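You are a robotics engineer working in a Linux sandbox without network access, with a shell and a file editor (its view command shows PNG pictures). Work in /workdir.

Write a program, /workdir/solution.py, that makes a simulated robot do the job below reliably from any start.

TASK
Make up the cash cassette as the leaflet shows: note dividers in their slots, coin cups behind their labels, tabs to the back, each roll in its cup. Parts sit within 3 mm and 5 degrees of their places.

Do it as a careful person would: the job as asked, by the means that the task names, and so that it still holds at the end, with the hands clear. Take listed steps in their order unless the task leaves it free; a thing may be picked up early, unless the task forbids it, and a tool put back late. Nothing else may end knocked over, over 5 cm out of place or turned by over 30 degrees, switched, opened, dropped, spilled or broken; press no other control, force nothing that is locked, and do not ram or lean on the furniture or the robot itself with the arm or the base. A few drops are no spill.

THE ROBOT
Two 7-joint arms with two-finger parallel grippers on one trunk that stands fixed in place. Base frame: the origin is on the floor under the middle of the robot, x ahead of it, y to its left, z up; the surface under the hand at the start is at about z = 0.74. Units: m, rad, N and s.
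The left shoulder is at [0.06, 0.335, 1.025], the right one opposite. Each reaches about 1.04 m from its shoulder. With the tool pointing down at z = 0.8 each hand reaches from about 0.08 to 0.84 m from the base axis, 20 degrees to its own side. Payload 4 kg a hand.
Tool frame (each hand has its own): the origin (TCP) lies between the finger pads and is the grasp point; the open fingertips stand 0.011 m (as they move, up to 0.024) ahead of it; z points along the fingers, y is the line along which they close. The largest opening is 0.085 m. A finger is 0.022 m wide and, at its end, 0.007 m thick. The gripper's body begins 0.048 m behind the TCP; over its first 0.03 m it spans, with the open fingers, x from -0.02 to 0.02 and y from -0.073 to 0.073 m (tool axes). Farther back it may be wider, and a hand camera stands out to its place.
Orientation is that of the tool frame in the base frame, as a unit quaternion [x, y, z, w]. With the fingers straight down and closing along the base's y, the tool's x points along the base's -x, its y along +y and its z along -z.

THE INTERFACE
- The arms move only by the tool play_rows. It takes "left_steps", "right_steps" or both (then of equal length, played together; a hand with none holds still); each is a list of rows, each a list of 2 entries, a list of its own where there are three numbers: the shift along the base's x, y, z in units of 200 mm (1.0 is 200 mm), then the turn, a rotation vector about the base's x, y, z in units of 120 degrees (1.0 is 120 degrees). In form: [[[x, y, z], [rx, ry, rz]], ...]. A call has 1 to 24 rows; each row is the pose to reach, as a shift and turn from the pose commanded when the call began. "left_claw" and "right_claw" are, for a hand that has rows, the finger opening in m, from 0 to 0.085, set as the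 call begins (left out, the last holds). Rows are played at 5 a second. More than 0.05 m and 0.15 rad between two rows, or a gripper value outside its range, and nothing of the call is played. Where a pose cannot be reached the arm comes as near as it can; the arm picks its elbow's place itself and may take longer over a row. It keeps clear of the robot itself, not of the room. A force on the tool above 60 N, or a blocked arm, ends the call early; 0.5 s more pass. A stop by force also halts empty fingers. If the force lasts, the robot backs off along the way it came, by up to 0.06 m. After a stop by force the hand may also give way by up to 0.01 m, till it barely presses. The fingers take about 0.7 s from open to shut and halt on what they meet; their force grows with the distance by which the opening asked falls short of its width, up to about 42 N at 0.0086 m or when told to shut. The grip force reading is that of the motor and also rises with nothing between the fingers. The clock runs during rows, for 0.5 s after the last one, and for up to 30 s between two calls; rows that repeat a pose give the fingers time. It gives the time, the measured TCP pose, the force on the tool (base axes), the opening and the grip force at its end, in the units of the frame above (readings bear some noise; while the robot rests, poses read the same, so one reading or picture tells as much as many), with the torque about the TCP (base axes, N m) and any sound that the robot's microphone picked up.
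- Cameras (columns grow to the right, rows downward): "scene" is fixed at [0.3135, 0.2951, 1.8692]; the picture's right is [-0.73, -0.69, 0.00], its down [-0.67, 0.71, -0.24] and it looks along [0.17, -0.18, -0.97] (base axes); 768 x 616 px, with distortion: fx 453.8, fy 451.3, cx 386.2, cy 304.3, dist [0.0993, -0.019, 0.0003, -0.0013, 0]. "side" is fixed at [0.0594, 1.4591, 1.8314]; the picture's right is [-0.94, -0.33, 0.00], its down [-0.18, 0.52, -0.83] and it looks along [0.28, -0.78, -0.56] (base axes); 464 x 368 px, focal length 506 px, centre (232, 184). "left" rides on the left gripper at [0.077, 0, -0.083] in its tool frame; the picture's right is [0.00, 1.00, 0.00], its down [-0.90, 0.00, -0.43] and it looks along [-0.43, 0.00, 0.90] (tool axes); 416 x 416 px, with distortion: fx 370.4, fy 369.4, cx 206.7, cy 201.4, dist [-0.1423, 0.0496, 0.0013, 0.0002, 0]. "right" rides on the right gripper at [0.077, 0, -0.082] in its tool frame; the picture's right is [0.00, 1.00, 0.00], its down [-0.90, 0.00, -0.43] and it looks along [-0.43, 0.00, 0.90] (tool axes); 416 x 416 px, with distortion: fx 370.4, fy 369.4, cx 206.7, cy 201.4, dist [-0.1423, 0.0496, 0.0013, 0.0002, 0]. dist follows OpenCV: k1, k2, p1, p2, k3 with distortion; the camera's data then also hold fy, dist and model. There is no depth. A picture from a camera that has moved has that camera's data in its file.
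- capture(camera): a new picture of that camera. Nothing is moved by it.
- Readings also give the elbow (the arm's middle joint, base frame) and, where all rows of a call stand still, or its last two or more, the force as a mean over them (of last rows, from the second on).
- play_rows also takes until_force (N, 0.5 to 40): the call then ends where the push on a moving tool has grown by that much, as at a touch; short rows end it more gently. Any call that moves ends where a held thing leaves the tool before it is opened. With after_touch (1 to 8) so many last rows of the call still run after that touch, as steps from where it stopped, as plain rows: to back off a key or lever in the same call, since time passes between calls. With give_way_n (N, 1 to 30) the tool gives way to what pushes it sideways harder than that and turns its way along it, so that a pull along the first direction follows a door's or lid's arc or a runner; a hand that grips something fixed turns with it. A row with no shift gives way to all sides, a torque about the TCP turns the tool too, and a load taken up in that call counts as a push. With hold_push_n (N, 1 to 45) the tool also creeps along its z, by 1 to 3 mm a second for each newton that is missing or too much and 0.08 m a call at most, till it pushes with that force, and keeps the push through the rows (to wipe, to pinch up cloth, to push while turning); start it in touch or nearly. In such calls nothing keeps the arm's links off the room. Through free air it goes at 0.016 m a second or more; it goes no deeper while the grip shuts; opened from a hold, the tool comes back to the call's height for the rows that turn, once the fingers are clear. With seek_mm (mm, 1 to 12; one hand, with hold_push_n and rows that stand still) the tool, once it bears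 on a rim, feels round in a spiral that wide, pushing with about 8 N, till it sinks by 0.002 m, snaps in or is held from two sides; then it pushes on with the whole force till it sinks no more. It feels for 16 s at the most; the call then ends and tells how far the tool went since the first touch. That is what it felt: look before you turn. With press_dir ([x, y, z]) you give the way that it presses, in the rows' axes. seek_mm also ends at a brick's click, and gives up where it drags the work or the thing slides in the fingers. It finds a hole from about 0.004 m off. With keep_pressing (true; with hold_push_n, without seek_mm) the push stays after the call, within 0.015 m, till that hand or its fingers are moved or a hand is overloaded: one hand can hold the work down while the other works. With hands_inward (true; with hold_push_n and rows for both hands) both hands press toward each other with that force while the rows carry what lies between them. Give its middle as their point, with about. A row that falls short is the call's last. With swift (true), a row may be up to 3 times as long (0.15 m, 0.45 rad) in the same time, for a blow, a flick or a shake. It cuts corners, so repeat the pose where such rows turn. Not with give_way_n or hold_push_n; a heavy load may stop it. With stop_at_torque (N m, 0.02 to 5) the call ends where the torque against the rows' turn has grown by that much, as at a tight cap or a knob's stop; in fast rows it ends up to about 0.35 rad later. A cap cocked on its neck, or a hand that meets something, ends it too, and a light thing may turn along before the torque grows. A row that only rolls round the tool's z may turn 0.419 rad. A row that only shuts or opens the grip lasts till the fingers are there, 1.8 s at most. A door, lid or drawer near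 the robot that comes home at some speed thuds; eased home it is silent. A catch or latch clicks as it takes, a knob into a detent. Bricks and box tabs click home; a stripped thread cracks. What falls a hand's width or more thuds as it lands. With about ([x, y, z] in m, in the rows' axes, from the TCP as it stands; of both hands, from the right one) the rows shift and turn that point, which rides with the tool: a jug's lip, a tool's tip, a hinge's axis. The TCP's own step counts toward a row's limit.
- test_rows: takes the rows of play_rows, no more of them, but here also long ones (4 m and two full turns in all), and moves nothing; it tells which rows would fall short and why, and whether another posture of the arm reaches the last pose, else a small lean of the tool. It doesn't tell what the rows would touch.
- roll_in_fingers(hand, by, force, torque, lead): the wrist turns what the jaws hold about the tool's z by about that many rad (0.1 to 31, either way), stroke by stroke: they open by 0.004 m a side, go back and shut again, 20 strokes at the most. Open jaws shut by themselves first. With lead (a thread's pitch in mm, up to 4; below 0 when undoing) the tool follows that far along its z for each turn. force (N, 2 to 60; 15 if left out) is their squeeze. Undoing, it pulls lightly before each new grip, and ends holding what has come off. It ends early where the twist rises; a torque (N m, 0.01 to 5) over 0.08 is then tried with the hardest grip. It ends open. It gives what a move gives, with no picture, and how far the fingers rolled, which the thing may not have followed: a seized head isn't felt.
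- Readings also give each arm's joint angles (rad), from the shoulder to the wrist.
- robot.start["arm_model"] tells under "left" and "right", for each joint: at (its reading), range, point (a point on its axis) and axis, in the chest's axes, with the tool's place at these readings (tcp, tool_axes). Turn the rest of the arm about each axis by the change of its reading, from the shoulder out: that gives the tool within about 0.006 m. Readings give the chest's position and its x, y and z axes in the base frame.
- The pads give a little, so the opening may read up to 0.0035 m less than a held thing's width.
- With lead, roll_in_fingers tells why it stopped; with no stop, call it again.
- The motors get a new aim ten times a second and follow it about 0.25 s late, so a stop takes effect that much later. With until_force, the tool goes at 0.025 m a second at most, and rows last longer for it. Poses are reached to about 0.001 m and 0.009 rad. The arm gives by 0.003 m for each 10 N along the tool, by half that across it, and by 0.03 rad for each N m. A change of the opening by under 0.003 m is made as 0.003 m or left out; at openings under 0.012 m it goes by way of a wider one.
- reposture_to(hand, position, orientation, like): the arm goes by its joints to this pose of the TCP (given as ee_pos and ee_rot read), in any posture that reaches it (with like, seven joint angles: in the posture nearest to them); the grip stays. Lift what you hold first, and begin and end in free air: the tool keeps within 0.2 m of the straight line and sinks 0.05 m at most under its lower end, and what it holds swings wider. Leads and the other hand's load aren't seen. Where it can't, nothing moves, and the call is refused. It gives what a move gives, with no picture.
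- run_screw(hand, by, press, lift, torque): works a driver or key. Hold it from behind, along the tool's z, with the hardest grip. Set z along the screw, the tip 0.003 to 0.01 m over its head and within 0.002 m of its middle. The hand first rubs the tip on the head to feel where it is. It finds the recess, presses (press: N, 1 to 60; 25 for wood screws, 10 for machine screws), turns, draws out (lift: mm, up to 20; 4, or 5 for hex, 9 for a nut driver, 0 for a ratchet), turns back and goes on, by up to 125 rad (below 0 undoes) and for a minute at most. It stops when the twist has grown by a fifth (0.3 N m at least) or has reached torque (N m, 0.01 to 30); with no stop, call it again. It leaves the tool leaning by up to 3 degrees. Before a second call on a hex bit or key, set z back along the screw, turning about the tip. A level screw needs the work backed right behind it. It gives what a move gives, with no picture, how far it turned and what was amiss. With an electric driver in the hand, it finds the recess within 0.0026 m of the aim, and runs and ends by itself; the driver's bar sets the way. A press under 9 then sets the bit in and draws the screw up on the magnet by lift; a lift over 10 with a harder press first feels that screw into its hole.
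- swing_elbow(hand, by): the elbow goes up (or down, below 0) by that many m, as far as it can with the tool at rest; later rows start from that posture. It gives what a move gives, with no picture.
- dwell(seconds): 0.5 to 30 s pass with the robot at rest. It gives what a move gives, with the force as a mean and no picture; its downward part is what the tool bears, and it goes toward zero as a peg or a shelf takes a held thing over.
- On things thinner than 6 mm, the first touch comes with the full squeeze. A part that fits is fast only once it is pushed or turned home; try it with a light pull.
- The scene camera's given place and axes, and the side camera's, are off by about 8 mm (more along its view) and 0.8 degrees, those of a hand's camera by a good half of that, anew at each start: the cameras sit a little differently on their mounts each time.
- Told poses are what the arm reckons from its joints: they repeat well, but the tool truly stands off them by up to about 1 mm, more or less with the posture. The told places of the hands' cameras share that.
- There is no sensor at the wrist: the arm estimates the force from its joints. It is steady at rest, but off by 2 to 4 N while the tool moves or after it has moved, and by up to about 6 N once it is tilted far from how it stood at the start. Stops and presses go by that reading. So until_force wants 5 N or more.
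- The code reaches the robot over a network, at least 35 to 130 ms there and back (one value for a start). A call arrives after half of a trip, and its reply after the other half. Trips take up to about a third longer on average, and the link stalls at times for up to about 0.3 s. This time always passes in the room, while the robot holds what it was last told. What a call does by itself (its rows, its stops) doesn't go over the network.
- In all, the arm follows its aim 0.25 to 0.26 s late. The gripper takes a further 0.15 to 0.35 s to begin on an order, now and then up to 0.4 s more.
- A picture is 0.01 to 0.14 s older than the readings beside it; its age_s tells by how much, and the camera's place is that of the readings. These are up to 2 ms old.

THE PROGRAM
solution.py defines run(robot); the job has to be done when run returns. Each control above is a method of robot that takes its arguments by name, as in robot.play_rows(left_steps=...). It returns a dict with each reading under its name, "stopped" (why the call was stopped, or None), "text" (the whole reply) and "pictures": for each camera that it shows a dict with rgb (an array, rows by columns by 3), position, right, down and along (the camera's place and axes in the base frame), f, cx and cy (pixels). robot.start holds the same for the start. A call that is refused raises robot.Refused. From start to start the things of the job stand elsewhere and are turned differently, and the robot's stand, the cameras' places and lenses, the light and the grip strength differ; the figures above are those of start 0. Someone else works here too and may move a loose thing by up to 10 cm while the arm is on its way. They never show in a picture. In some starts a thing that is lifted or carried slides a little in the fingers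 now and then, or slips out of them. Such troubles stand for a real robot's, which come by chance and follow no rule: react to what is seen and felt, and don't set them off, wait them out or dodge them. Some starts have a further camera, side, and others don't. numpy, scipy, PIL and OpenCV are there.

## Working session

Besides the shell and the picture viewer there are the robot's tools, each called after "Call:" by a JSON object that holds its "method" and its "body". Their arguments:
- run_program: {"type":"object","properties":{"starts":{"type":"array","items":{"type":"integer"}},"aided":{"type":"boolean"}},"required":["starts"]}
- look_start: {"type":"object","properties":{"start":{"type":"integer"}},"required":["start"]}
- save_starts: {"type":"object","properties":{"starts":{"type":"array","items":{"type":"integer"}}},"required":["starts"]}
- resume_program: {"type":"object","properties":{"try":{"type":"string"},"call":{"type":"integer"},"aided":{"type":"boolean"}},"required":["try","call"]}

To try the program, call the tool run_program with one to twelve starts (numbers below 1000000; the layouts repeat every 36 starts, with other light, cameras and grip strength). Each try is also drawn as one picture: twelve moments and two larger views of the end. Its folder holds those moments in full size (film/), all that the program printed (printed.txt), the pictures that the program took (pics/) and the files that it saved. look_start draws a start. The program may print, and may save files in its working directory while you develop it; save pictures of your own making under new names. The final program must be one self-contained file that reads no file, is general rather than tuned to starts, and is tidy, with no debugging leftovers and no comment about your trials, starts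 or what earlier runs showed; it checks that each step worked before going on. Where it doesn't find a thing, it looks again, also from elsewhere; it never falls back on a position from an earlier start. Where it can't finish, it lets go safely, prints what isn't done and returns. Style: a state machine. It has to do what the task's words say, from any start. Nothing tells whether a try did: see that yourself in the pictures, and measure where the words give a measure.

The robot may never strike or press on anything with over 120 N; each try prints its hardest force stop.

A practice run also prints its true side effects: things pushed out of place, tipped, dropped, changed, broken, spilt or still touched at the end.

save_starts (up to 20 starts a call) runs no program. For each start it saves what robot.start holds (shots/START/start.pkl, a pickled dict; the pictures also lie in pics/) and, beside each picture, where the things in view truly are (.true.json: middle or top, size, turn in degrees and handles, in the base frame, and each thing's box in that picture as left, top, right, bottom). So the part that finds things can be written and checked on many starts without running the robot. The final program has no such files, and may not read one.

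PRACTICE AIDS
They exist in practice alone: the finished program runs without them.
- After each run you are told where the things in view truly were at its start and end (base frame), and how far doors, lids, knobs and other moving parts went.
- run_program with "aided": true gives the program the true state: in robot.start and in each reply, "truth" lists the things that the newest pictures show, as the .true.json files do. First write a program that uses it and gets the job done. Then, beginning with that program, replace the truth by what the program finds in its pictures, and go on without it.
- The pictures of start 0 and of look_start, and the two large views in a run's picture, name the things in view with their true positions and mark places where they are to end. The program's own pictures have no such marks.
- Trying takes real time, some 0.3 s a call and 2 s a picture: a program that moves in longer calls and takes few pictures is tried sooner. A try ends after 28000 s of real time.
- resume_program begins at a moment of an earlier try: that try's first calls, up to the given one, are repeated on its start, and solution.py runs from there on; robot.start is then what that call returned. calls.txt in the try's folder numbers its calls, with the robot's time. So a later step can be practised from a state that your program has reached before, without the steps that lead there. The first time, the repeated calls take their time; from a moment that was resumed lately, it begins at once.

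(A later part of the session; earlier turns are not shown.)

Call:
{"method": "run_program", "body": {"starts": [102,96,81,73,94,95,105,106,91,103,107,99]}}

```text
start 102: the program ran to its end; ended at 1139 s after 536 calls; force stops 0; side effects: none; picture: runs/017_start102/film.png
truly, at the start (base frame, m): note divider middle [0.832, -0.397, 0.769], turned -97.0 degrees; note divider middle [0.864, -0.4, 0.769], turned -97.0 degrees; note divider middle [0.896, -0.404, 0.769], turned -97.0 degrees; one cent cup middle [0.751, 0.246, 0.767], turned -86.0 degrees; two cent cup middle [0.554, 0.412, 0.767], turned -94.0 degrees; five cent cup middle [0.591, 0.343, 0.767], turned -92.0 degrees; ten cent cup middle [0.57, 0.188, 0.767], turned -96.0 degrees; twenty cent cup middle [0.776, 0.314, 0.767], turned -93.0 degrees; fifty cent cup middle [0.692, 0.444, 0.767], turned -109.0 degrees; one euro cup middle [0.602, 0.269, 0.767], turned -80.0 degrees; two euro cup middle [0.744, 0.181, 0.767], turned -90.0 degrees; one cent roll middle [0.563, -0.43, 0.758], turned -98.0 degrees; two cent roll middle [0.667, -0.494, 0.76], turned -98.0 degrees; five cent roll middle [0.688, -0.346, 0.761], turned -98.0 degrees; ten cent roll middle [0.57, -0.38, 0.76], turned -98.0 degrees; twenty cent roll middle [0.674, -0.445, 0.761], turned -98.0 degrees
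truly, at the end (base frame, m): note divider middle [0.746, -0.138, 0.771], turned 180.0 degrees; note divider middle [0.747, -0.05, 0.771], turned -180.0 degrees; note divider middle [0.746, 0.038, 0.771], turned 180.0 degrees; one cent cup middle [0.608, 0.104, 0.774], turned -90.0 degrees; two cent cup middle [0.608, 0.06, 0.774], turned -90.0 degrees; five cent cup middle [0.608, 0.016, 0.774], turned -90.0 degrees; ten cent cup middle [0.608, -0.028, 0.774], turned -90.0 degrees; twenty cent cup middle [0.608, -0.072, 0.774], turned -90.0 degrees; fifty cent cup middle [0.608, -0.116, 0.774], turned -90.0 degrees; one euro cup middle [0.608, -0.16, 0.774], turned -90.0 degrees; two euro cup middle [0.608, -0.204, 0.774], turned -90.0 degrees; one cent roll middle [0.608, 0.104, 0.759], turned -91.0 degrees; two cent roll middle [0.608, 0.06, 0.761], turned -90.0 degrees; five cent roll middle [0.608, 0.015, 0.762], turned -88.0 degrees; ten cent roll middle [0.608, -0.028, 0.761], turned -90.0 degrees; twenty cent roll middle [0.608, -0.073, 0.762], turned -88.0 degrees
The cassette is made up.
t1139 rightD:p; 10ctroll:d; 1euroroll:c.

start 96: the program ran to its end; ended at 2131 s after 602 calls; force stops 0; side effects: none; picture: runs/017_start96/film.png
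truly, at the start (base frame, m): note divider middle [0.783, -0.302, 0.769], turned -129.0 degrees; note divider middle [0.808, -0.322, 0.769], turned -129.0 degrees; note divider middle [0.833, -0.342, 0.769], turned -129.0 degrees; one cent cup middle [0.63, 0.302, 0.767], turned -87.0 degrees; two cent cup middle [0.492, 0.466, 0.767], turned -75.0 degrees; five cent cup middle [0.475, 0.387, 0.767], turned -91.0 degrees; ten cent cup middle [0.46, 0.231, 0.767], turned -86.0 degrees; twenty cent cup middle [0.682, 0.372, 0.767], turned -79.0 degrees; fifty cent cup middle [0.626, 0.44, 0.767], turned -87.0 degrees; one euro cup middle [0.473, 0.315, 0.767], turned -88.0 degrees; two euro cup middle [0.646, 0.232, 0.767], turned -90.0 degrees; one cent roll middle [0.479, -0.358, 0.758], turned -84.0 degrees; two cent roll middle [0.595, -0.395, 0.76], turned -84.0 degrees; five cent roll middle [0.581, -0.247, 0.761], turned -84.0 degrees; ten cent roll middle [0.474, -0.307, 0.76], turned -84.0 degrees; twenty cent roll middle [0.591, -0.346, 0.761], turned -84.0 degrees
truly, at the end (base frame, m): note divider middle [0.646, -0.088, 0.771], turned -180.0 degrees; note divider middle [0.647, 0.0, 0.771], turned -180.0 degrees; note divider middle [0.647, 0.088, 0.771], turned -180.0 degrees; one cent cup middle [0.508, 0.066, 0.774], turned -90.0 degrees; two cent cup middle [0.508, 0.022, 0.774], turned -90.0 degrees; five cent cup middle [0.508, -0.022, 0.774], turned -90.0 degrees; ten cent cup middle [0.508, -0.066, 0.774], turned -90.0 degrees; twenty cent cup middle [0.508, -0.11, 0.774], turned -90.0 degrees; fifty cent cup middle [0.508, -0.154, 0.774], turned -90.0 degrees; one euro cup middle [0.507, -0.203, 0.767], turned -88.0 degrees; two euro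 cup middle [0.646, 0.232, 0.767], turned -90.0 degrees; one cent roll middle [0.479, -0.358, 0.758], turned -84.0 degrees; two cent roll middle [0.595, -0.395, 0.76], turned -84.0 degrees; five cent roll middle [0.581, -0.247, 0.761], turned -84.0 degrees; ten cent roll middle [0.474, -0.307, 0.76], turned -84.0 degrees; twenty cent roll middle [0.591, -0.346, 0.761], turned -84.0 degrees
Not done: right note divider, middle note divider, left note divider, 1 ct cup, 5 ct cup, 10 ct cup, 1 euro cup, 2 euro cup, 1 ct roll, 2 ct roll, 5 ct roll, 10 ct roll, 20 ct roll, 50 ct roll, 1 euro roll, 2 euro roll
t2131 5ctcup:d; 10ctcup:a.; 20ctcup:a.; 50ctcup:a.; 1eurocup:agNNgNNgNNNg; 2eurocup:NNNNNNN

start 81: the program ran to its end; ended at 1082 s after 531 calls; force stops 0; side effects: none; picture: runs/017_start81/film.png
truly, at the start (base frame, m): note divider middle [0.782, -0.26, 0.769], turned -85.0 degrees; note divider middle [0.814, -0.257, 0.769], turned -85.0 degrees; note divider middle [0.846, -0.254, 0.769], turned -85.0 degrees; one cent cup middle [0.761, 0.397, 0.767], turned -95.0 degrees; two cent cup middle [0.579, 0.551, 0.767], turned -99.0 degrees; five cent cup middle [0.584, 0.473, 0.767], turned -81.0 degrees; ten cent cup middle [0.574, 0.342, 0.767], turned -92.0 degrees; twenty cent cup middle [0.758, 0.471, 0.767], turned -88.0 degrees; fifty cent cup middle [0.774, 0.557, 0.767], turned -58.0 degrees; one euro cup middle [0.586, 0.403, 0.767], turned -87.0 degrees; two euro cup middle [0.767, 0.329, 0.767], turned -93.0 degrees; one cent roll middle [0.564, -0.233, 0.758], turned -96.0 degrees; two cent roll middle [0.671, -0.292, 0.76], turned -96.0 degrees; five cent roll middle [0.685, -0.143, 0.761], turned -96.0 degrees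; ten cent roll middle [0.569, -0.182, 0.76], turned -96.0 degrees; twenty cent roll middle [0.676, -0.243, 0.761], turned -96.0 degrees
truly, at the end (base frame, m): note divider middle [0.746, 0.012, 0.771], turned -180.0 degrees; note divider middle [0.746, 0.1, 0.771], turned -180.0 degrees; note divider middle [0.746, 0.188, 0.771], turned -180.0 degrees; one cent cup middle [0.608, 0.254, 0.774], turned -90.0 degrees; two cent cup middle [0.608, 0.21, 0.774], turned -90.0 degrees; five cent cup middle [0.608, 0.166, 0.774], turned -90.0 degrees; ten cent cup middle [0.608, 0.122, 0.774], turned -90.0 degrees; twenty cent cup middle [0.608, 0.078, 0.774], turned -90.0 degrees; fifty cent cup middle [0.608, 0.034, 0.774], turned -90.0 degrees; one euro cup middle [0.607, -0.01, 0.774], turned -90.0 degrees; two euro cup middle [0.608, -0.054, 0.774], turned -90.0 degrees; one cent roll middle [0.606, 0.254, 0.759], turned 90.0 degrees; two cent roll middle [0.607, 0.21, 0.761], turned -89.0 degrees; five cent roll middle [0.607, 0.167, 0.762], turned -91.0 degrees; ten cent roll middle [0.608, 0.122, 0.761], turned -89.0 degrees; twenty cent roll middle [0.608, 0.077, 0.762], turned -91.0 degrees
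The cassette is made up.
t1082 middleD:pb; 50ctcup:g

start 73: the program ran to its end; ended at 1253 s after 579 calls; force stops 0; side effects: none; picture: runs/017_start73/film.png
truly, at the start (base frame, m): note divider middle [0.853, -0.315, 0.769], turned -82.0 degrees; note divider middle [0.885, -0.31, 0.769], turned -82.0 degrees; note divider middle [0.917, -0.306, 0.769], turned -82.0 degrees; one cent cup middle [0.738, 0.31, 0.767], turned -88.0 degrees; two cent cup middle [0.599, 0.491, 0.767], turned -80.0 degrees; five cent cup middle [0.598, 0.407, 0.767], turned -79.0 degrees; ten cent cup middle [0.559, 0.219, 0.767], turned -92.0 degrees; twenty cent cup middle [0.841, 0.371, 0.767], turned -86.0 degrees; fifty cent cup middle [0.748, 0.446, 0.767], turned -74.0 degrees; one euro cup middle [0.567, 0.295, 0.767], turned -84.0 degrees; two euro cup middle [0.758, 0.226, 0.767], turned -93.0 degrees; one cent roll middle [0.575, -0.345, 0.758], turned -87.0 degrees; two cent roll middle [0.689, -0.387, 0.76], turned -87.0 degrees; five cent roll middle [0.681, -0.238, 0.761], turned -87.0 degrees; ten cent roll middle [0.572, -0.294, 0.76], turned -87.0 degrees; twenty cent roll middle [0.687, -0.338, 0.761], turned -87.0 degrees
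truly, at the end (base frame, m): note divider middle [0.747, -0.088, 0.771], turned 0.0 degrees; note divider middle [0.747, 0.001, 0.771], turned 0.0 degrees; note divider middle [0.746, 0.088, 0.771], turned 0.0 degrees; one cent cup middle [0.608, 0.155, 0.774], turned -90.0 degrees; two cent cup middle [0.608, 0.11, 0.774], turned -90.0 degrees; five cent cup middle [0.608, 0.066, 0.774], turned -90.0 degrees; ten cent cup middle [0.608, 0.023, 0.774], turned -90.0 degrees; twenty cent cup middle [0.608, -0.022, 0.774], turned -90.0 degrees; fifty cent cup middle [0.608, -0.066, 0.774], turned -90.0 degrees; one euro cup middle [0.608, -0.11, 0.774], turned -90.0 degrees; two euro cup middle [0.608, -0.154, 0.774], turned -90.0 degrees; one cent roll middle [0.608, 0.154, 0.759], turned -90.0 degrees; two cent roll middle [0.608, 0.112, 0.761], turned -90.0 degrees; five cent roll middle [0.608, 0.066, 0.762], turned -88.0 degrees; ten cent roll middle [0.608, 0.021, 0.761], turned -90.0 degrees; twenty cent roll middle [0.608, -0.022, 0.762], turned -89.0 degrees
The cassette is made up.
t1253 rightD:p; 2ctcup:g; 20ctcup:d; 1eurocup:d; 2ctroll:d

start 94: the program ran to its end; ended at 1247 s after 582 calls; force stops 0; side effects: none; picture: runs/017_start94/film.png
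truly, at the start (base frame, m): note divider middle [0.883, -0.264, 0.769], turned -90.0 degrees; note divider middle [0.915, -0.264, 0.769], turned -90.0 degrees; note divider middle [0.947, -0.264, 0.769], turned -90.0 degrees; one cent cup middle [0.768, 0.351, 0.767], turned -96.0 degrees; two cent cup middle [0.557, 0.511, 0.767], turned -96.0 degrees; five cent cup middle [0.596, 0.436, 0.767], turned -84.0 degrees; ten cent cup middle [0.571, 0.282, 0.767], turned -103.0 degrees; twenty cent cup middle [0.794, 0.421, 0.767], turned -89.0 degrees; fifty cent cup middle [0.689, 0.535, 0.767], turned -118.0 degrees; one euro cup middle [0.578, 0.371, 0.767], turned -89.0 degrees; two euro cup middle [0.719, 0.282, 0.767], turned -97.0 degrees; one cent roll middle [0.577, -0.327, 0.758], turned -82.0 degrees; two cent roll middle [0.694, -0.36, 0.76], turned -82.0 degrees; five cent roll middle [0.675, -0.212, 0.761], turned -82.0 degrees; ten cent roll middle [0.57, -0.276, 0.76], turned -82.0 degrees; twenty cent roll middle [0.688, -0.311, 0.761], turned -82.0 degrees
truly, at the end (base frame, m): note divider middle [0.747, -0.038, 0.771], turned -180.0 degrees; note divider middle [0.746, 0.05, 0.771], turned 0.0 degrees; note divider middle [0.746, 0.138, 0.771], turned 180.0 degrees; one cent cup middle [0.608, 0.204, 0.774], turned -90.0 degrees; two cent cup middle [0.608, 0.16, 0.774], turned -90.0 degrees; five cent cup middle [0.608, 0.116, 0.774], turned -90.0 degrees; ten cent cup middle [0.608, 0.073, 0.774], turned -90.0 degrees; twenty cent cup middle [0.608, 0.028, 0.774], turned -90.0 degrees; fifty cent cup middle [0.608, -0.016, 0.774], turned -90.0 degrees; one euro cup middle [0.608, -0.06, 0.774], turned -90.0 degrees; two euro cup middle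 [0.609, -0.104, 0.774], turned -90.0 degrees; one cent roll middle [0.608, 0.205, 0.759], turned -89.0 degrees; two cent roll middle [0.608, 0.16, 0.761], turned -89.0 degrees; five cent roll middle [0.609, 0.116, 0.762], turned -89.0 degrees; ten cent roll middle [0.608, 0.072, 0.761], turned -90.0 degrees; twenty cent roll middle [0.608, 0.027, 0.762], turned -90.0 degrees
The cassette is made up.
t1247 rightD:p; middleD:dH; leftD:gg; 5ctroll:d

start 95: the program ran to its end; ended at 1066 s after 523 calls; force stops 0; side effects: none; picture: runs/017_start95/film.png
truly, at the start (base frame, m): note divider middle [0.821, -0.348, 0.769], turned -79.0 degrees; note divider middle [0.852, -0.341, 0.769], turned -79.0 degrees; note divider middle [0.883, -0.335, 0.769], turned -79.0 degrees; one cent cup middle [0.728, 0.298, 0.767], turned -86.0 degrees; two cent cup middle [0.585, 0.474, 0.767], turned 62.0 degrees; five cent cup middle [0.596, 0.364, 0.767], turned -88.0 degrees; ten cent cup middle [0.593, 0.24, 0.767], turned -87.0 degrees; twenty cent cup middle [0.836, 0.373, 0.767], turned -91.0 degrees; fifty cent cup middle [0.729, 0.46, 0.767], turned -78.0 degrees; one euro cup middle [0.585, 0.302, 0.767], turned -89.0 degrees; two euro cup middle [0.73, 0.232, 0.767], turned -93.0 degrees; one cent roll middle [0.563, -0.372, 0.758], turned -88.0 degrees; two cent roll middle [0.677, -0.417, 0.76], turned -88.0 degrees; five cent roll middle [0.671, -0.267, 0.761], turned -88.0 degrees; ten cent roll middle [0.561, -0.321, 0.76], turned -88.0 degrees; twenty cent roll middle [0.675, -0.367, 0.761], turned -88.0 degrees
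truly, at the end (base frame, m): note divider middle [0.746, -0.087, 0.771], turned 0.0 degrees; note divider middle [0.746, 0.0, 0.771], turned 0.0 degrees; note divider middle [0.746, 0.089, 0.771], turned 0.0 degrees; one cent cup middle [0.608, 0.154, 0.774], turned -90.0 degrees; two cent cup middle [0.608, 0.11, 0.774], turned -90.0 degrees; five cent cup middle [0.608, 0.066, 0.774], turned -90.0 degrees; ten cent cup middle [0.608, 0.022, 0.774], turned -90.0 degrees; twenty cent cup middle [0.607, -0.022, 0.774], turned -90.0 degrees; fifty cent cup middle [0.608, -0.066, 0.774], turned -90.0 degrees; one euro cup middle [0.608, -0.11, 0.774], turned -90.0 degrees; two euro cup middle [0.608, -0.153, 0.774], turned -90.0 degrees; one cent roll middle [0.608, 0.155, 0.759], turned -89.0 degrees; two cent roll middle [0.609, 0.11, 0.761], turned -89.0 degrees; five cent roll middle [0.608, 0.067, 0.762], turned -92.0 degrees; ten cent roll middle [0.608, 0.022, 0.761], turned -89.0 degrees; twenty cent roll middle [0.608, -0.022, 0.762], turned -92.0 degrees
The cassette is made up.
t1066 rightD:p

start 105: the program ran to its end; ended at 1124 s after 543 calls; force stops 0; side effects: none; picture: runs/017_start105/film.png
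truly, at the start (base frame, m): note divider middle [0.636, -0.314, 0.769], turned -79.0 degrees; note divider middle [0.667, -0.308, 0.769], turned -79.0 degrees; note divider middle [0.698, -0.302, 0.769], turned -79.0 degrees; one cent cup middle [0.585, 0.302, 0.767], turned -87.0 degrees; two cent cup middle [0.441, 0.484, 0.767], turned -92.0 degrees; five cent cup middle [0.427, 0.401, 0.767], turned -74.0 degrees; ten cent cup middle [0.41, 0.225, 0.767], turned -88.0 degrees; twenty cent cup middle [0.617, 0.364, 0.767], turned -87.0 degrees; fifty cent cup middle [0.579, 0.486, 0.767], turned -90.0 degrees; one euro cup middle [0.451, 0.288, 0.767], turned -91.0 degrees; two euro cup middle [0.598, 0.232, 0.767], turned -102.0 degrees; one cent roll middle [0.412, -0.331, 0.758], turned -90.0 degrees; two cent roll middle [0.524, -0.38, 0.76], turned -90.0 degrees; five cent roll middle [0.525, -0.231, 0.761], turned -90.0 degrees; ten cent roll middle [0.413, -0.279, 0.76], turned -90.0 degrees; twenty cent roll middle [0.524, -0.331, 0.761], turned -90.0 degrees
truly, at the end (base frame, m): note divider middle [0.597, -0.088, 0.771], turned 0.0 degrees; note divider middle [0.597, 0.0, 0.771], turned 180.0 degrees; note divider middle [0.597, 0.088, 0.771], turned -180.0 degrees; one cent cup middle [0.458, 0.154, 0.774], turned -90.0 degrees; two cent cup middle [0.458, 0.11, 0.774], turned -90.0 degrees; five cent cup middle [0.458, 0.066, 0.774], turned -90.0 degrees; ten cent cup middle [0.458, 0.022, 0.774], turned -90.0 degrees; twenty cent cup middle [0.458, -0.022, 0.774], turned -90.0 degrees; fifty cent cup middle [0.458, -0.066, 0.774], turned -90.0 degrees; one euro cup middle [0.458, -0.11, 0.774], turned -90.0 degrees; two euro cup middle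 [0.458, -0.154, 0.774], turned -90.0 degrees; one cent roll middle [0.459, 0.153, 0.759], turned -90.0 degrees; two cent roll middle [0.457, 0.111, 0.761], turned -90.0 degrees; five cent roll middle [0.458, 0.067, 0.762], turned -89.0 degrees; ten cent roll middle [0.458, 0.021, 0.761], turned -90.0 degrees; twenty cent roll middle [0.458, -0.021, 0.762], turned -91.0 degrees
The cassette is made up.
t1124 rightD:dH; 1eurocup:d

start 106: the program ran to its end; ended at 1091 s after 533 calls; force stops 0; side effects: none; picture: runs/017_start106/film.png
truly, at the start (base frame, m): note divider middle [0.758, -0.284, 0.769], turned -108.0 degrees; note divider middle [0.789, -0.294, 0.769], turned -108.0 degrees; note divider middle [0.819, -0.304, 0.769], turned -108.0 degrees; one cent cup middle [0.726, 0.355, 0.767], turned -93.0 degrees; two cent cup middle [0.549, 0.495, 0.767], turned 99.0 degrees; five cent cup middle [0.545, 0.424, 0.767], turned -87.0 degrees; ten cent cup middle [0.544, 0.276, 0.767], turned -97.0 degrees; twenty cent cup middle [0.713, 0.428, 0.767], turned -85.0 degrees; fifty cent cup middle [0.692, 0.518, 0.767], turned -106.0 degrees; one euro cup middle [0.534, 0.351, 0.767], turned -75.0 degrees; two euro cup middle [0.707, 0.279, 0.767], turned -95.0 degrees; one cent roll middle [0.524, -0.323, 0.758], turned -90.0 degrees; two cent roll middle [0.636, -0.37, 0.76], turned -90.0 degrees; five cent roll middle [0.635, -0.221, 0.761], turned -90.0 degrees; ten cent roll middle [0.523, -0.271, 0.76], turned -90.0 degrees; twenty cent roll middle [0.636, -0.321, 0.761], turned -90.0 degrees
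truly, at the end (base frame, m): note divider middle [0.696, -0.038, 0.771], turned -180.0 degrees; note divider middle [0.697, 0.051, 0.771], turned -180.0 degrees; note divider middle [0.696, 0.139, 0.771], turned -180.0 degrees; one cent cup middle [0.558, 0.204, 0.774], turned -90.0 degrees; two cent cup middle [0.558, 0.16, 0.774], turned -90.0 degrees; five cent cup middle [0.558, 0.116, 0.774], turned -90.0 degrees; ten cent cup middle [0.558, 0.072, 0.774], turned -90.0 degrees; twenty cent cup middle [0.558, 0.028, 0.774], turned -90.0 degrees; fifty cent cup middle [0.558, -0.016, 0.774], turned -90.0 degrees; one euro cup middle [0.559, -0.059, 0.774], turned -90.0 degrees; two euro cup middle [0.558, -0.103, 0.774], turned -90.0 degrees; one cent roll middle [0.559, 0.203, 0.759], turned -87.0 degrees; two cent roll middle [0.56, 0.161, 0.761], turned -89.0 degrees; five cent roll middle [0.559, 0.118, 0.762], turned -90.0 degrees; ten cent roll middle [0.558, 0.072, 0.761], turned -90.0 degrees; twenty cent roll middle [0.559, 0.028, 0.762], turned -90.0 degrees
The cassette is made up.
t1091 1ctcup:g; 1euroroll:c.m

start 91: the program ran to its end; ended at 1038 s after 517 calls; force stops 0; side effects: none; picture: runs/017_start91/film.png
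truly, at the start (base frame, m): note divider middle [0.711, -0.405, 0.769], turned -113.0 degrees; note divider middle [0.74, -0.417, 0.769], turned -113.0 degrees; note divider middle [0.77, -0.43, 0.769], turned -113.0 degrees; one cent cup middle [0.616, 0.202, 0.767], turned -86.0 degrees; two cent cup middle [0.464, 0.357, 0.767], turned -91.0 degrees; five cent cup middle [0.47, 0.28, 0.767], turned -104.0 degrees; ten cent cup middle [0.482, 0.134, 0.767], turned -87.0 degrees; twenty cent cup middle [0.63, 0.272, 0.767], turned -87.0 degrees; fifty cent cup middle [0.678, 0.346, 0.767], turned -101.0 degrees; one euro cup middle [0.486, 0.203, 0.767], turned -94.0 degrees; two euro cup middle [0.643, 0.134, 0.767], turned -95.0 degrees; one cent roll middle [0.463, -0.485, 0.758], turned -93.0 degrees; two cent roll middle [0.572, -0.539, 0.76], turned -93.0 degrees; five cent roll middle [0.58, -0.39, 0.761], turned -93.0 degrees; ten cent roll middle [0.466, -0.434, 0.76], turned -93.0 degrees; twenty cent roll middle [0.575, -0.49, 0.761], turned -93.0 degrees
truly, at the end (base frame, m): note divider middle [0.647, -0.187, 0.771], turned -180.0 degrees; note divider middle [0.647, -0.099, 0.771], turned -180.0 degrees; note divider middle [0.647, -0.011, 0.771], turned -180.0 degrees; one cent cup middle [0.508, 0.054, 0.774], turned -90.0 degrees; two cent cup middle [0.509, 0.01, 0.774], turned -90.0 degrees; five cent cup middle [0.509, -0.034, 0.774], turned -90.0 degrees; ten cent cup middle [0.508, -0.078, 0.774], turned -90.0 degrees; twenty cent cup middle [0.508, -0.122, 0.774], turned -90.0 degrees; fifty cent cup middle [0.509, -0.166, 0.774], turned -90.0 degrees; one euro cup middle [0.508, -0.21, 0.774], turned -90.0 degrees; two euro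 cup middle [0.508, -0.254, 0.774], turned -89.0 degrees; one cent roll middle [0.509, 0.053, 0.759], turned -90.0 degrees; two cent roll middle [0.509, 0.01, 0.761], turned -90.0 degrees; five cent roll middle [0.509, -0.033, 0.762], turned -92.0 degrees; ten cent roll middle [0.507, -0.078, 0.761], turned -90.0 degrees; twenty cent roll middle [0.508, -0.121, 0.762], turned -91.0 degrees
The cassette is made up.
t1038 50ctcup:d

start 103: the program ran to its end; ended at 1101 s after 529 calls; force stops 0; side effects: none; picture: runs/017_start103/film.png
truly, at the start (base frame, m): note divider middle [0.75, -0.377, 0.769], turned -105.0 degrees; note divider middle [0.781, -0.385, 0.769], turned -105.0 degrees; note divider middle [0.812, -0.394, 0.769], turned -105.0 degrees; one cent cup middle [0.709, 0.242, 0.767], turned -90.0 degrees; two cent cup middle [0.525, 0.419, 0.767], turned 45.0 degrees; five cent cup middle [0.561, 0.328, 0.767], turned -90.0 degrees; ten cent cup middle [0.52, 0.179, 0.767], turned -85.0 degrees; twenty cent cup middle [0.732, 0.314, 0.767], turned -90.0 degrees; fifty cent cup middle [0.701, 0.421, 0.767], turned -105.0 degrees; one euro cup middle [0.542, 0.253, 0.767], turned -85.0 degrees; two euro cup middle [0.669, 0.177, 0.767], turned -92.0 degrees; one cent roll middle [0.53, -0.421, 0.758], turned -88.0 degrees; two cent roll middle [0.644, -0.465, 0.76], turned -88.0 degrees; five cent roll middle [0.638, -0.315, 0.761], turned -88.0 degrees; ten cent roll middle [0.528, -0.369, 0.76], turned -88.0 degrees; twenty cent roll middle [0.642, -0.415, 0.761], turned -88.0 degrees
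truly, at the end (base frame, m): note divider middle [0.697, -0.137, 0.771], turned -180.0 degrees; note divider middle [0.697, -0.05, 0.771], turned -180.0 degrees; note divider middle [0.696, 0.039, 0.771], turned -180.0 degrees; one cent cup middle [0.559, 0.104, 0.774], turned -90.0 degrees; two cent cup middle [0.559, 0.06, 0.774], turned -90.0 degrees; five cent cup middle [0.558, 0.016, 0.774], turned -90.0 degrees; ten cent cup middle [0.559, -0.028, 0.774], turned -90.0 degrees; twenty cent cup middle [0.558, -0.072, 0.774], turned -90.0 degrees; fifty cent cup middle [0.558, -0.115, 0.774], turned -90.0 degrees; one euro cup middle [0.558, -0.16, 0.774], turned -90.0 degrees; two euro cup middle [0.558, -0.203, 0.774], turned -90.0 degrees; one cent roll middle [0.557, 0.104, 0.759], turned -90.0 degrees; two cent roll middle [0.558, 0.06, 0.761], turned -90.0 degrees; five cent roll middle [0.558, 0.017, 0.762], turned -89.0 degrees; ten cent roll middle [0.558, -0.027, 0.761], turned -90.0 degrees; twenty cent roll middle [0.558, -0.072, 0.762], turned -90.0 degrees
The cassette is made up.
t1101 leftD:p; 5ctroll:c.; 1euroroll:c.; 2euroroll:c.

start 107: the program ran to its end; ended at 1170 s after 543 calls; force stops 0; side effects: none; picture: runs/017_start107/film.png
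truly, at the start (base frame, m): note divider middle [0.813, -0.35, 0.769], turned -116.0 degrees; note divider middle [0.842, -0.364, 0.769], turned -116.0 degrees; note divider middle [0.87, -0.378, 0.769], turned -116.0 degrees; one cent cup middle [0.735, 0.248, 0.767], turned -82.0 degrees; two cent cup middle [0.585, 0.432, 0.767], turned -85.0 degrees; five cent cup middle [0.584, 0.344, 0.767], turned -86.0 degrees; ten cent cup middle [0.568, 0.168, 0.767], turned -93.0 degrees; twenty cent cup middle [0.743, 0.329, 0.767], turned -84.0 degrees; fifty cent cup middle [0.743, 0.415, 0.767], turned -71.0 degrees; one euro cup middle [0.587, 0.244, 0.767], turned -94.0 degrees; two euro cup middle [0.76, 0.183, 0.767], turned -93.0 degrees; one cent roll middle [0.565, -0.417, 0.758], turned -99.0 degrees; two cent roll middle [0.668, -0.482, 0.76], turned -99.0 degrees; five cent roll middle [0.691, -0.335, 0.761], turned -99.0 degrees; ten cent roll middle [0.573, -0.366, 0.76], turned -99.0 degrees; twenty cent roll middle [0.675, -0.434, 0.761], turned -99.0 degrees
truly, at the end (base frame, m): note divider middle [0.747, -0.137, 0.771], turned -180.0 degrees; note divider middle [0.746, -0.049, 0.771], turned -180.0 degrees; note divider middle [0.746, 0.038, 0.771], turned 180.0 degrees; one cent cup middle [0.609, 0.104, 0.774], turned -90.0 degrees; two cent cup middle [0.608, 0.06, 0.774], turned -90.0 degrees; five cent cup middle [0.608, 0.016, 0.774], turned -90.0 degrees; ten cent cup middle [0.607, -0.027, 0.774], turned -90.0 degrees; twenty cent cup middle [0.608, -0.072, 0.774], turned -90.0 degrees; fifty cent cup middle [0.608, -0.116, 0.774], turned -90.0 degrees; one euro cup middle [0.609, -0.16, 0.774], turned -90.0 degrees; two euro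 cup middle [0.608, -0.203, 0.774], turned -90.0 degrees; one cent roll middle [0.609, 0.104, 0.759], turned -90.0 degrees; two cent roll middle [0.607, 0.06, 0.761], turned -90.0 degrees; five cent roll middle [0.608, 0.016, 0.762], turned -90.0 degrees; ten cent roll middle [0.608, -0.028, 0.761], turned -89.0 degrees; twenty cent roll middle [0.608, -0.071, 0.762], turned -88.0 degrees
The cassette is made up.
t1170 leftD:p; 2eurocup:g; 1euroroll:c.mm

start 99: the program ran to its end; ended at 1003 s after 495 calls; force stops 0; side effects: none; picture: runs/017_start99/film.png
truly, at the start (base frame, m): note divider middle [0.704, -0.308, 0.769], turned -57.0 degrees; note divider middle [0.731, -0.291, 0.769], turned -57.0 degrees; note divider middle [0.758, -0.274, 0.769], turned -57.0 degrees; one cent cup middle [0.652, 0.305, 0.767], turned -95.0 degrees; two cent cup middle [0.464, 0.465, 0.767], turned 102.0 degrees; five cent cup middle [0.483, 0.386, 0.767], turned -83.0 degrees; ten cent cup middle [0.467, 0.22, 0.767], turned -95.0 degrees; twenty cent cup middle [0.616, 0.382, 0.767], turned -87.0 degrees; fifty cent cup middle [0.645, 0.485, 0.767], turned -99.0 degrees; one euro cup middle [0.481, 0.3, 0.767], turned -94.0 degrees; two euro cup middle [0.609, 0.219, 0.767], turned -92.0 degrees; one cent roll middle [0.472, -0.37, 0.758], turned -87.0 degrees; two cent roll middle [0.586, -0.413, 0.76], turned -87.0 degrees; five cent roll middle [0.579, -0.263, 0.761], turned -87.0 degrees; ten cent roll middle [0.469, -0.319, 0.76], turned -87.0 degrees; twenty cent roll middle [0.584, -0.363, 0.761], turned -87.0 degrees
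truly, at the end (base frame, m): note divider middle [0.646, -0.088, 0.771], turned 0.0 degrees; note divider middle [0.646, 0.0, 0.771], turned 0.0 degrees; note divider middle [0.646, 0.088, 0.771], turned 0.0 degrees; one cent cup middle [0.508, 0.154, 0.774], turned -90.0 degrees; two cent cup middle [0.508, 0.11, 0.774], turned -90.0 degrees; five cent cup middle [0.508, 0.066, 0.774], turned -90.0 degrees; ten cent cup middle [0.508, 0.022, 0.774], turned -90.0 degrees; twenty cent cup middle [0.508, -0.022, 0.774], turned -90.0 degrees; fifty cent cup middle [0.509, -0.066, 0.774], turned -90.0 degrees; one euro cup middle [0.508, -0.11, 0.774], turned -90.0 degrees; two euro cup middle [0.508, -0.154, 0.774], turned -90.0 degrees; one cent roll middle [0.509, 0.154, 0.759], turned -90.0 degrees; two cent roll middle [0.507, 0.11, 0.761], turned -90.0 degrees; five cent roll middle [0.509, 0.065, 0.762], turned -89.0 degrees; ten cent roll middle [0.509, 0.02, 0.761], turned -90.0 degrees; twenty cent roll middle [0.509, -0.023, 0.762], turned -89.0 degrees
The cassette is made up.
t1002
```

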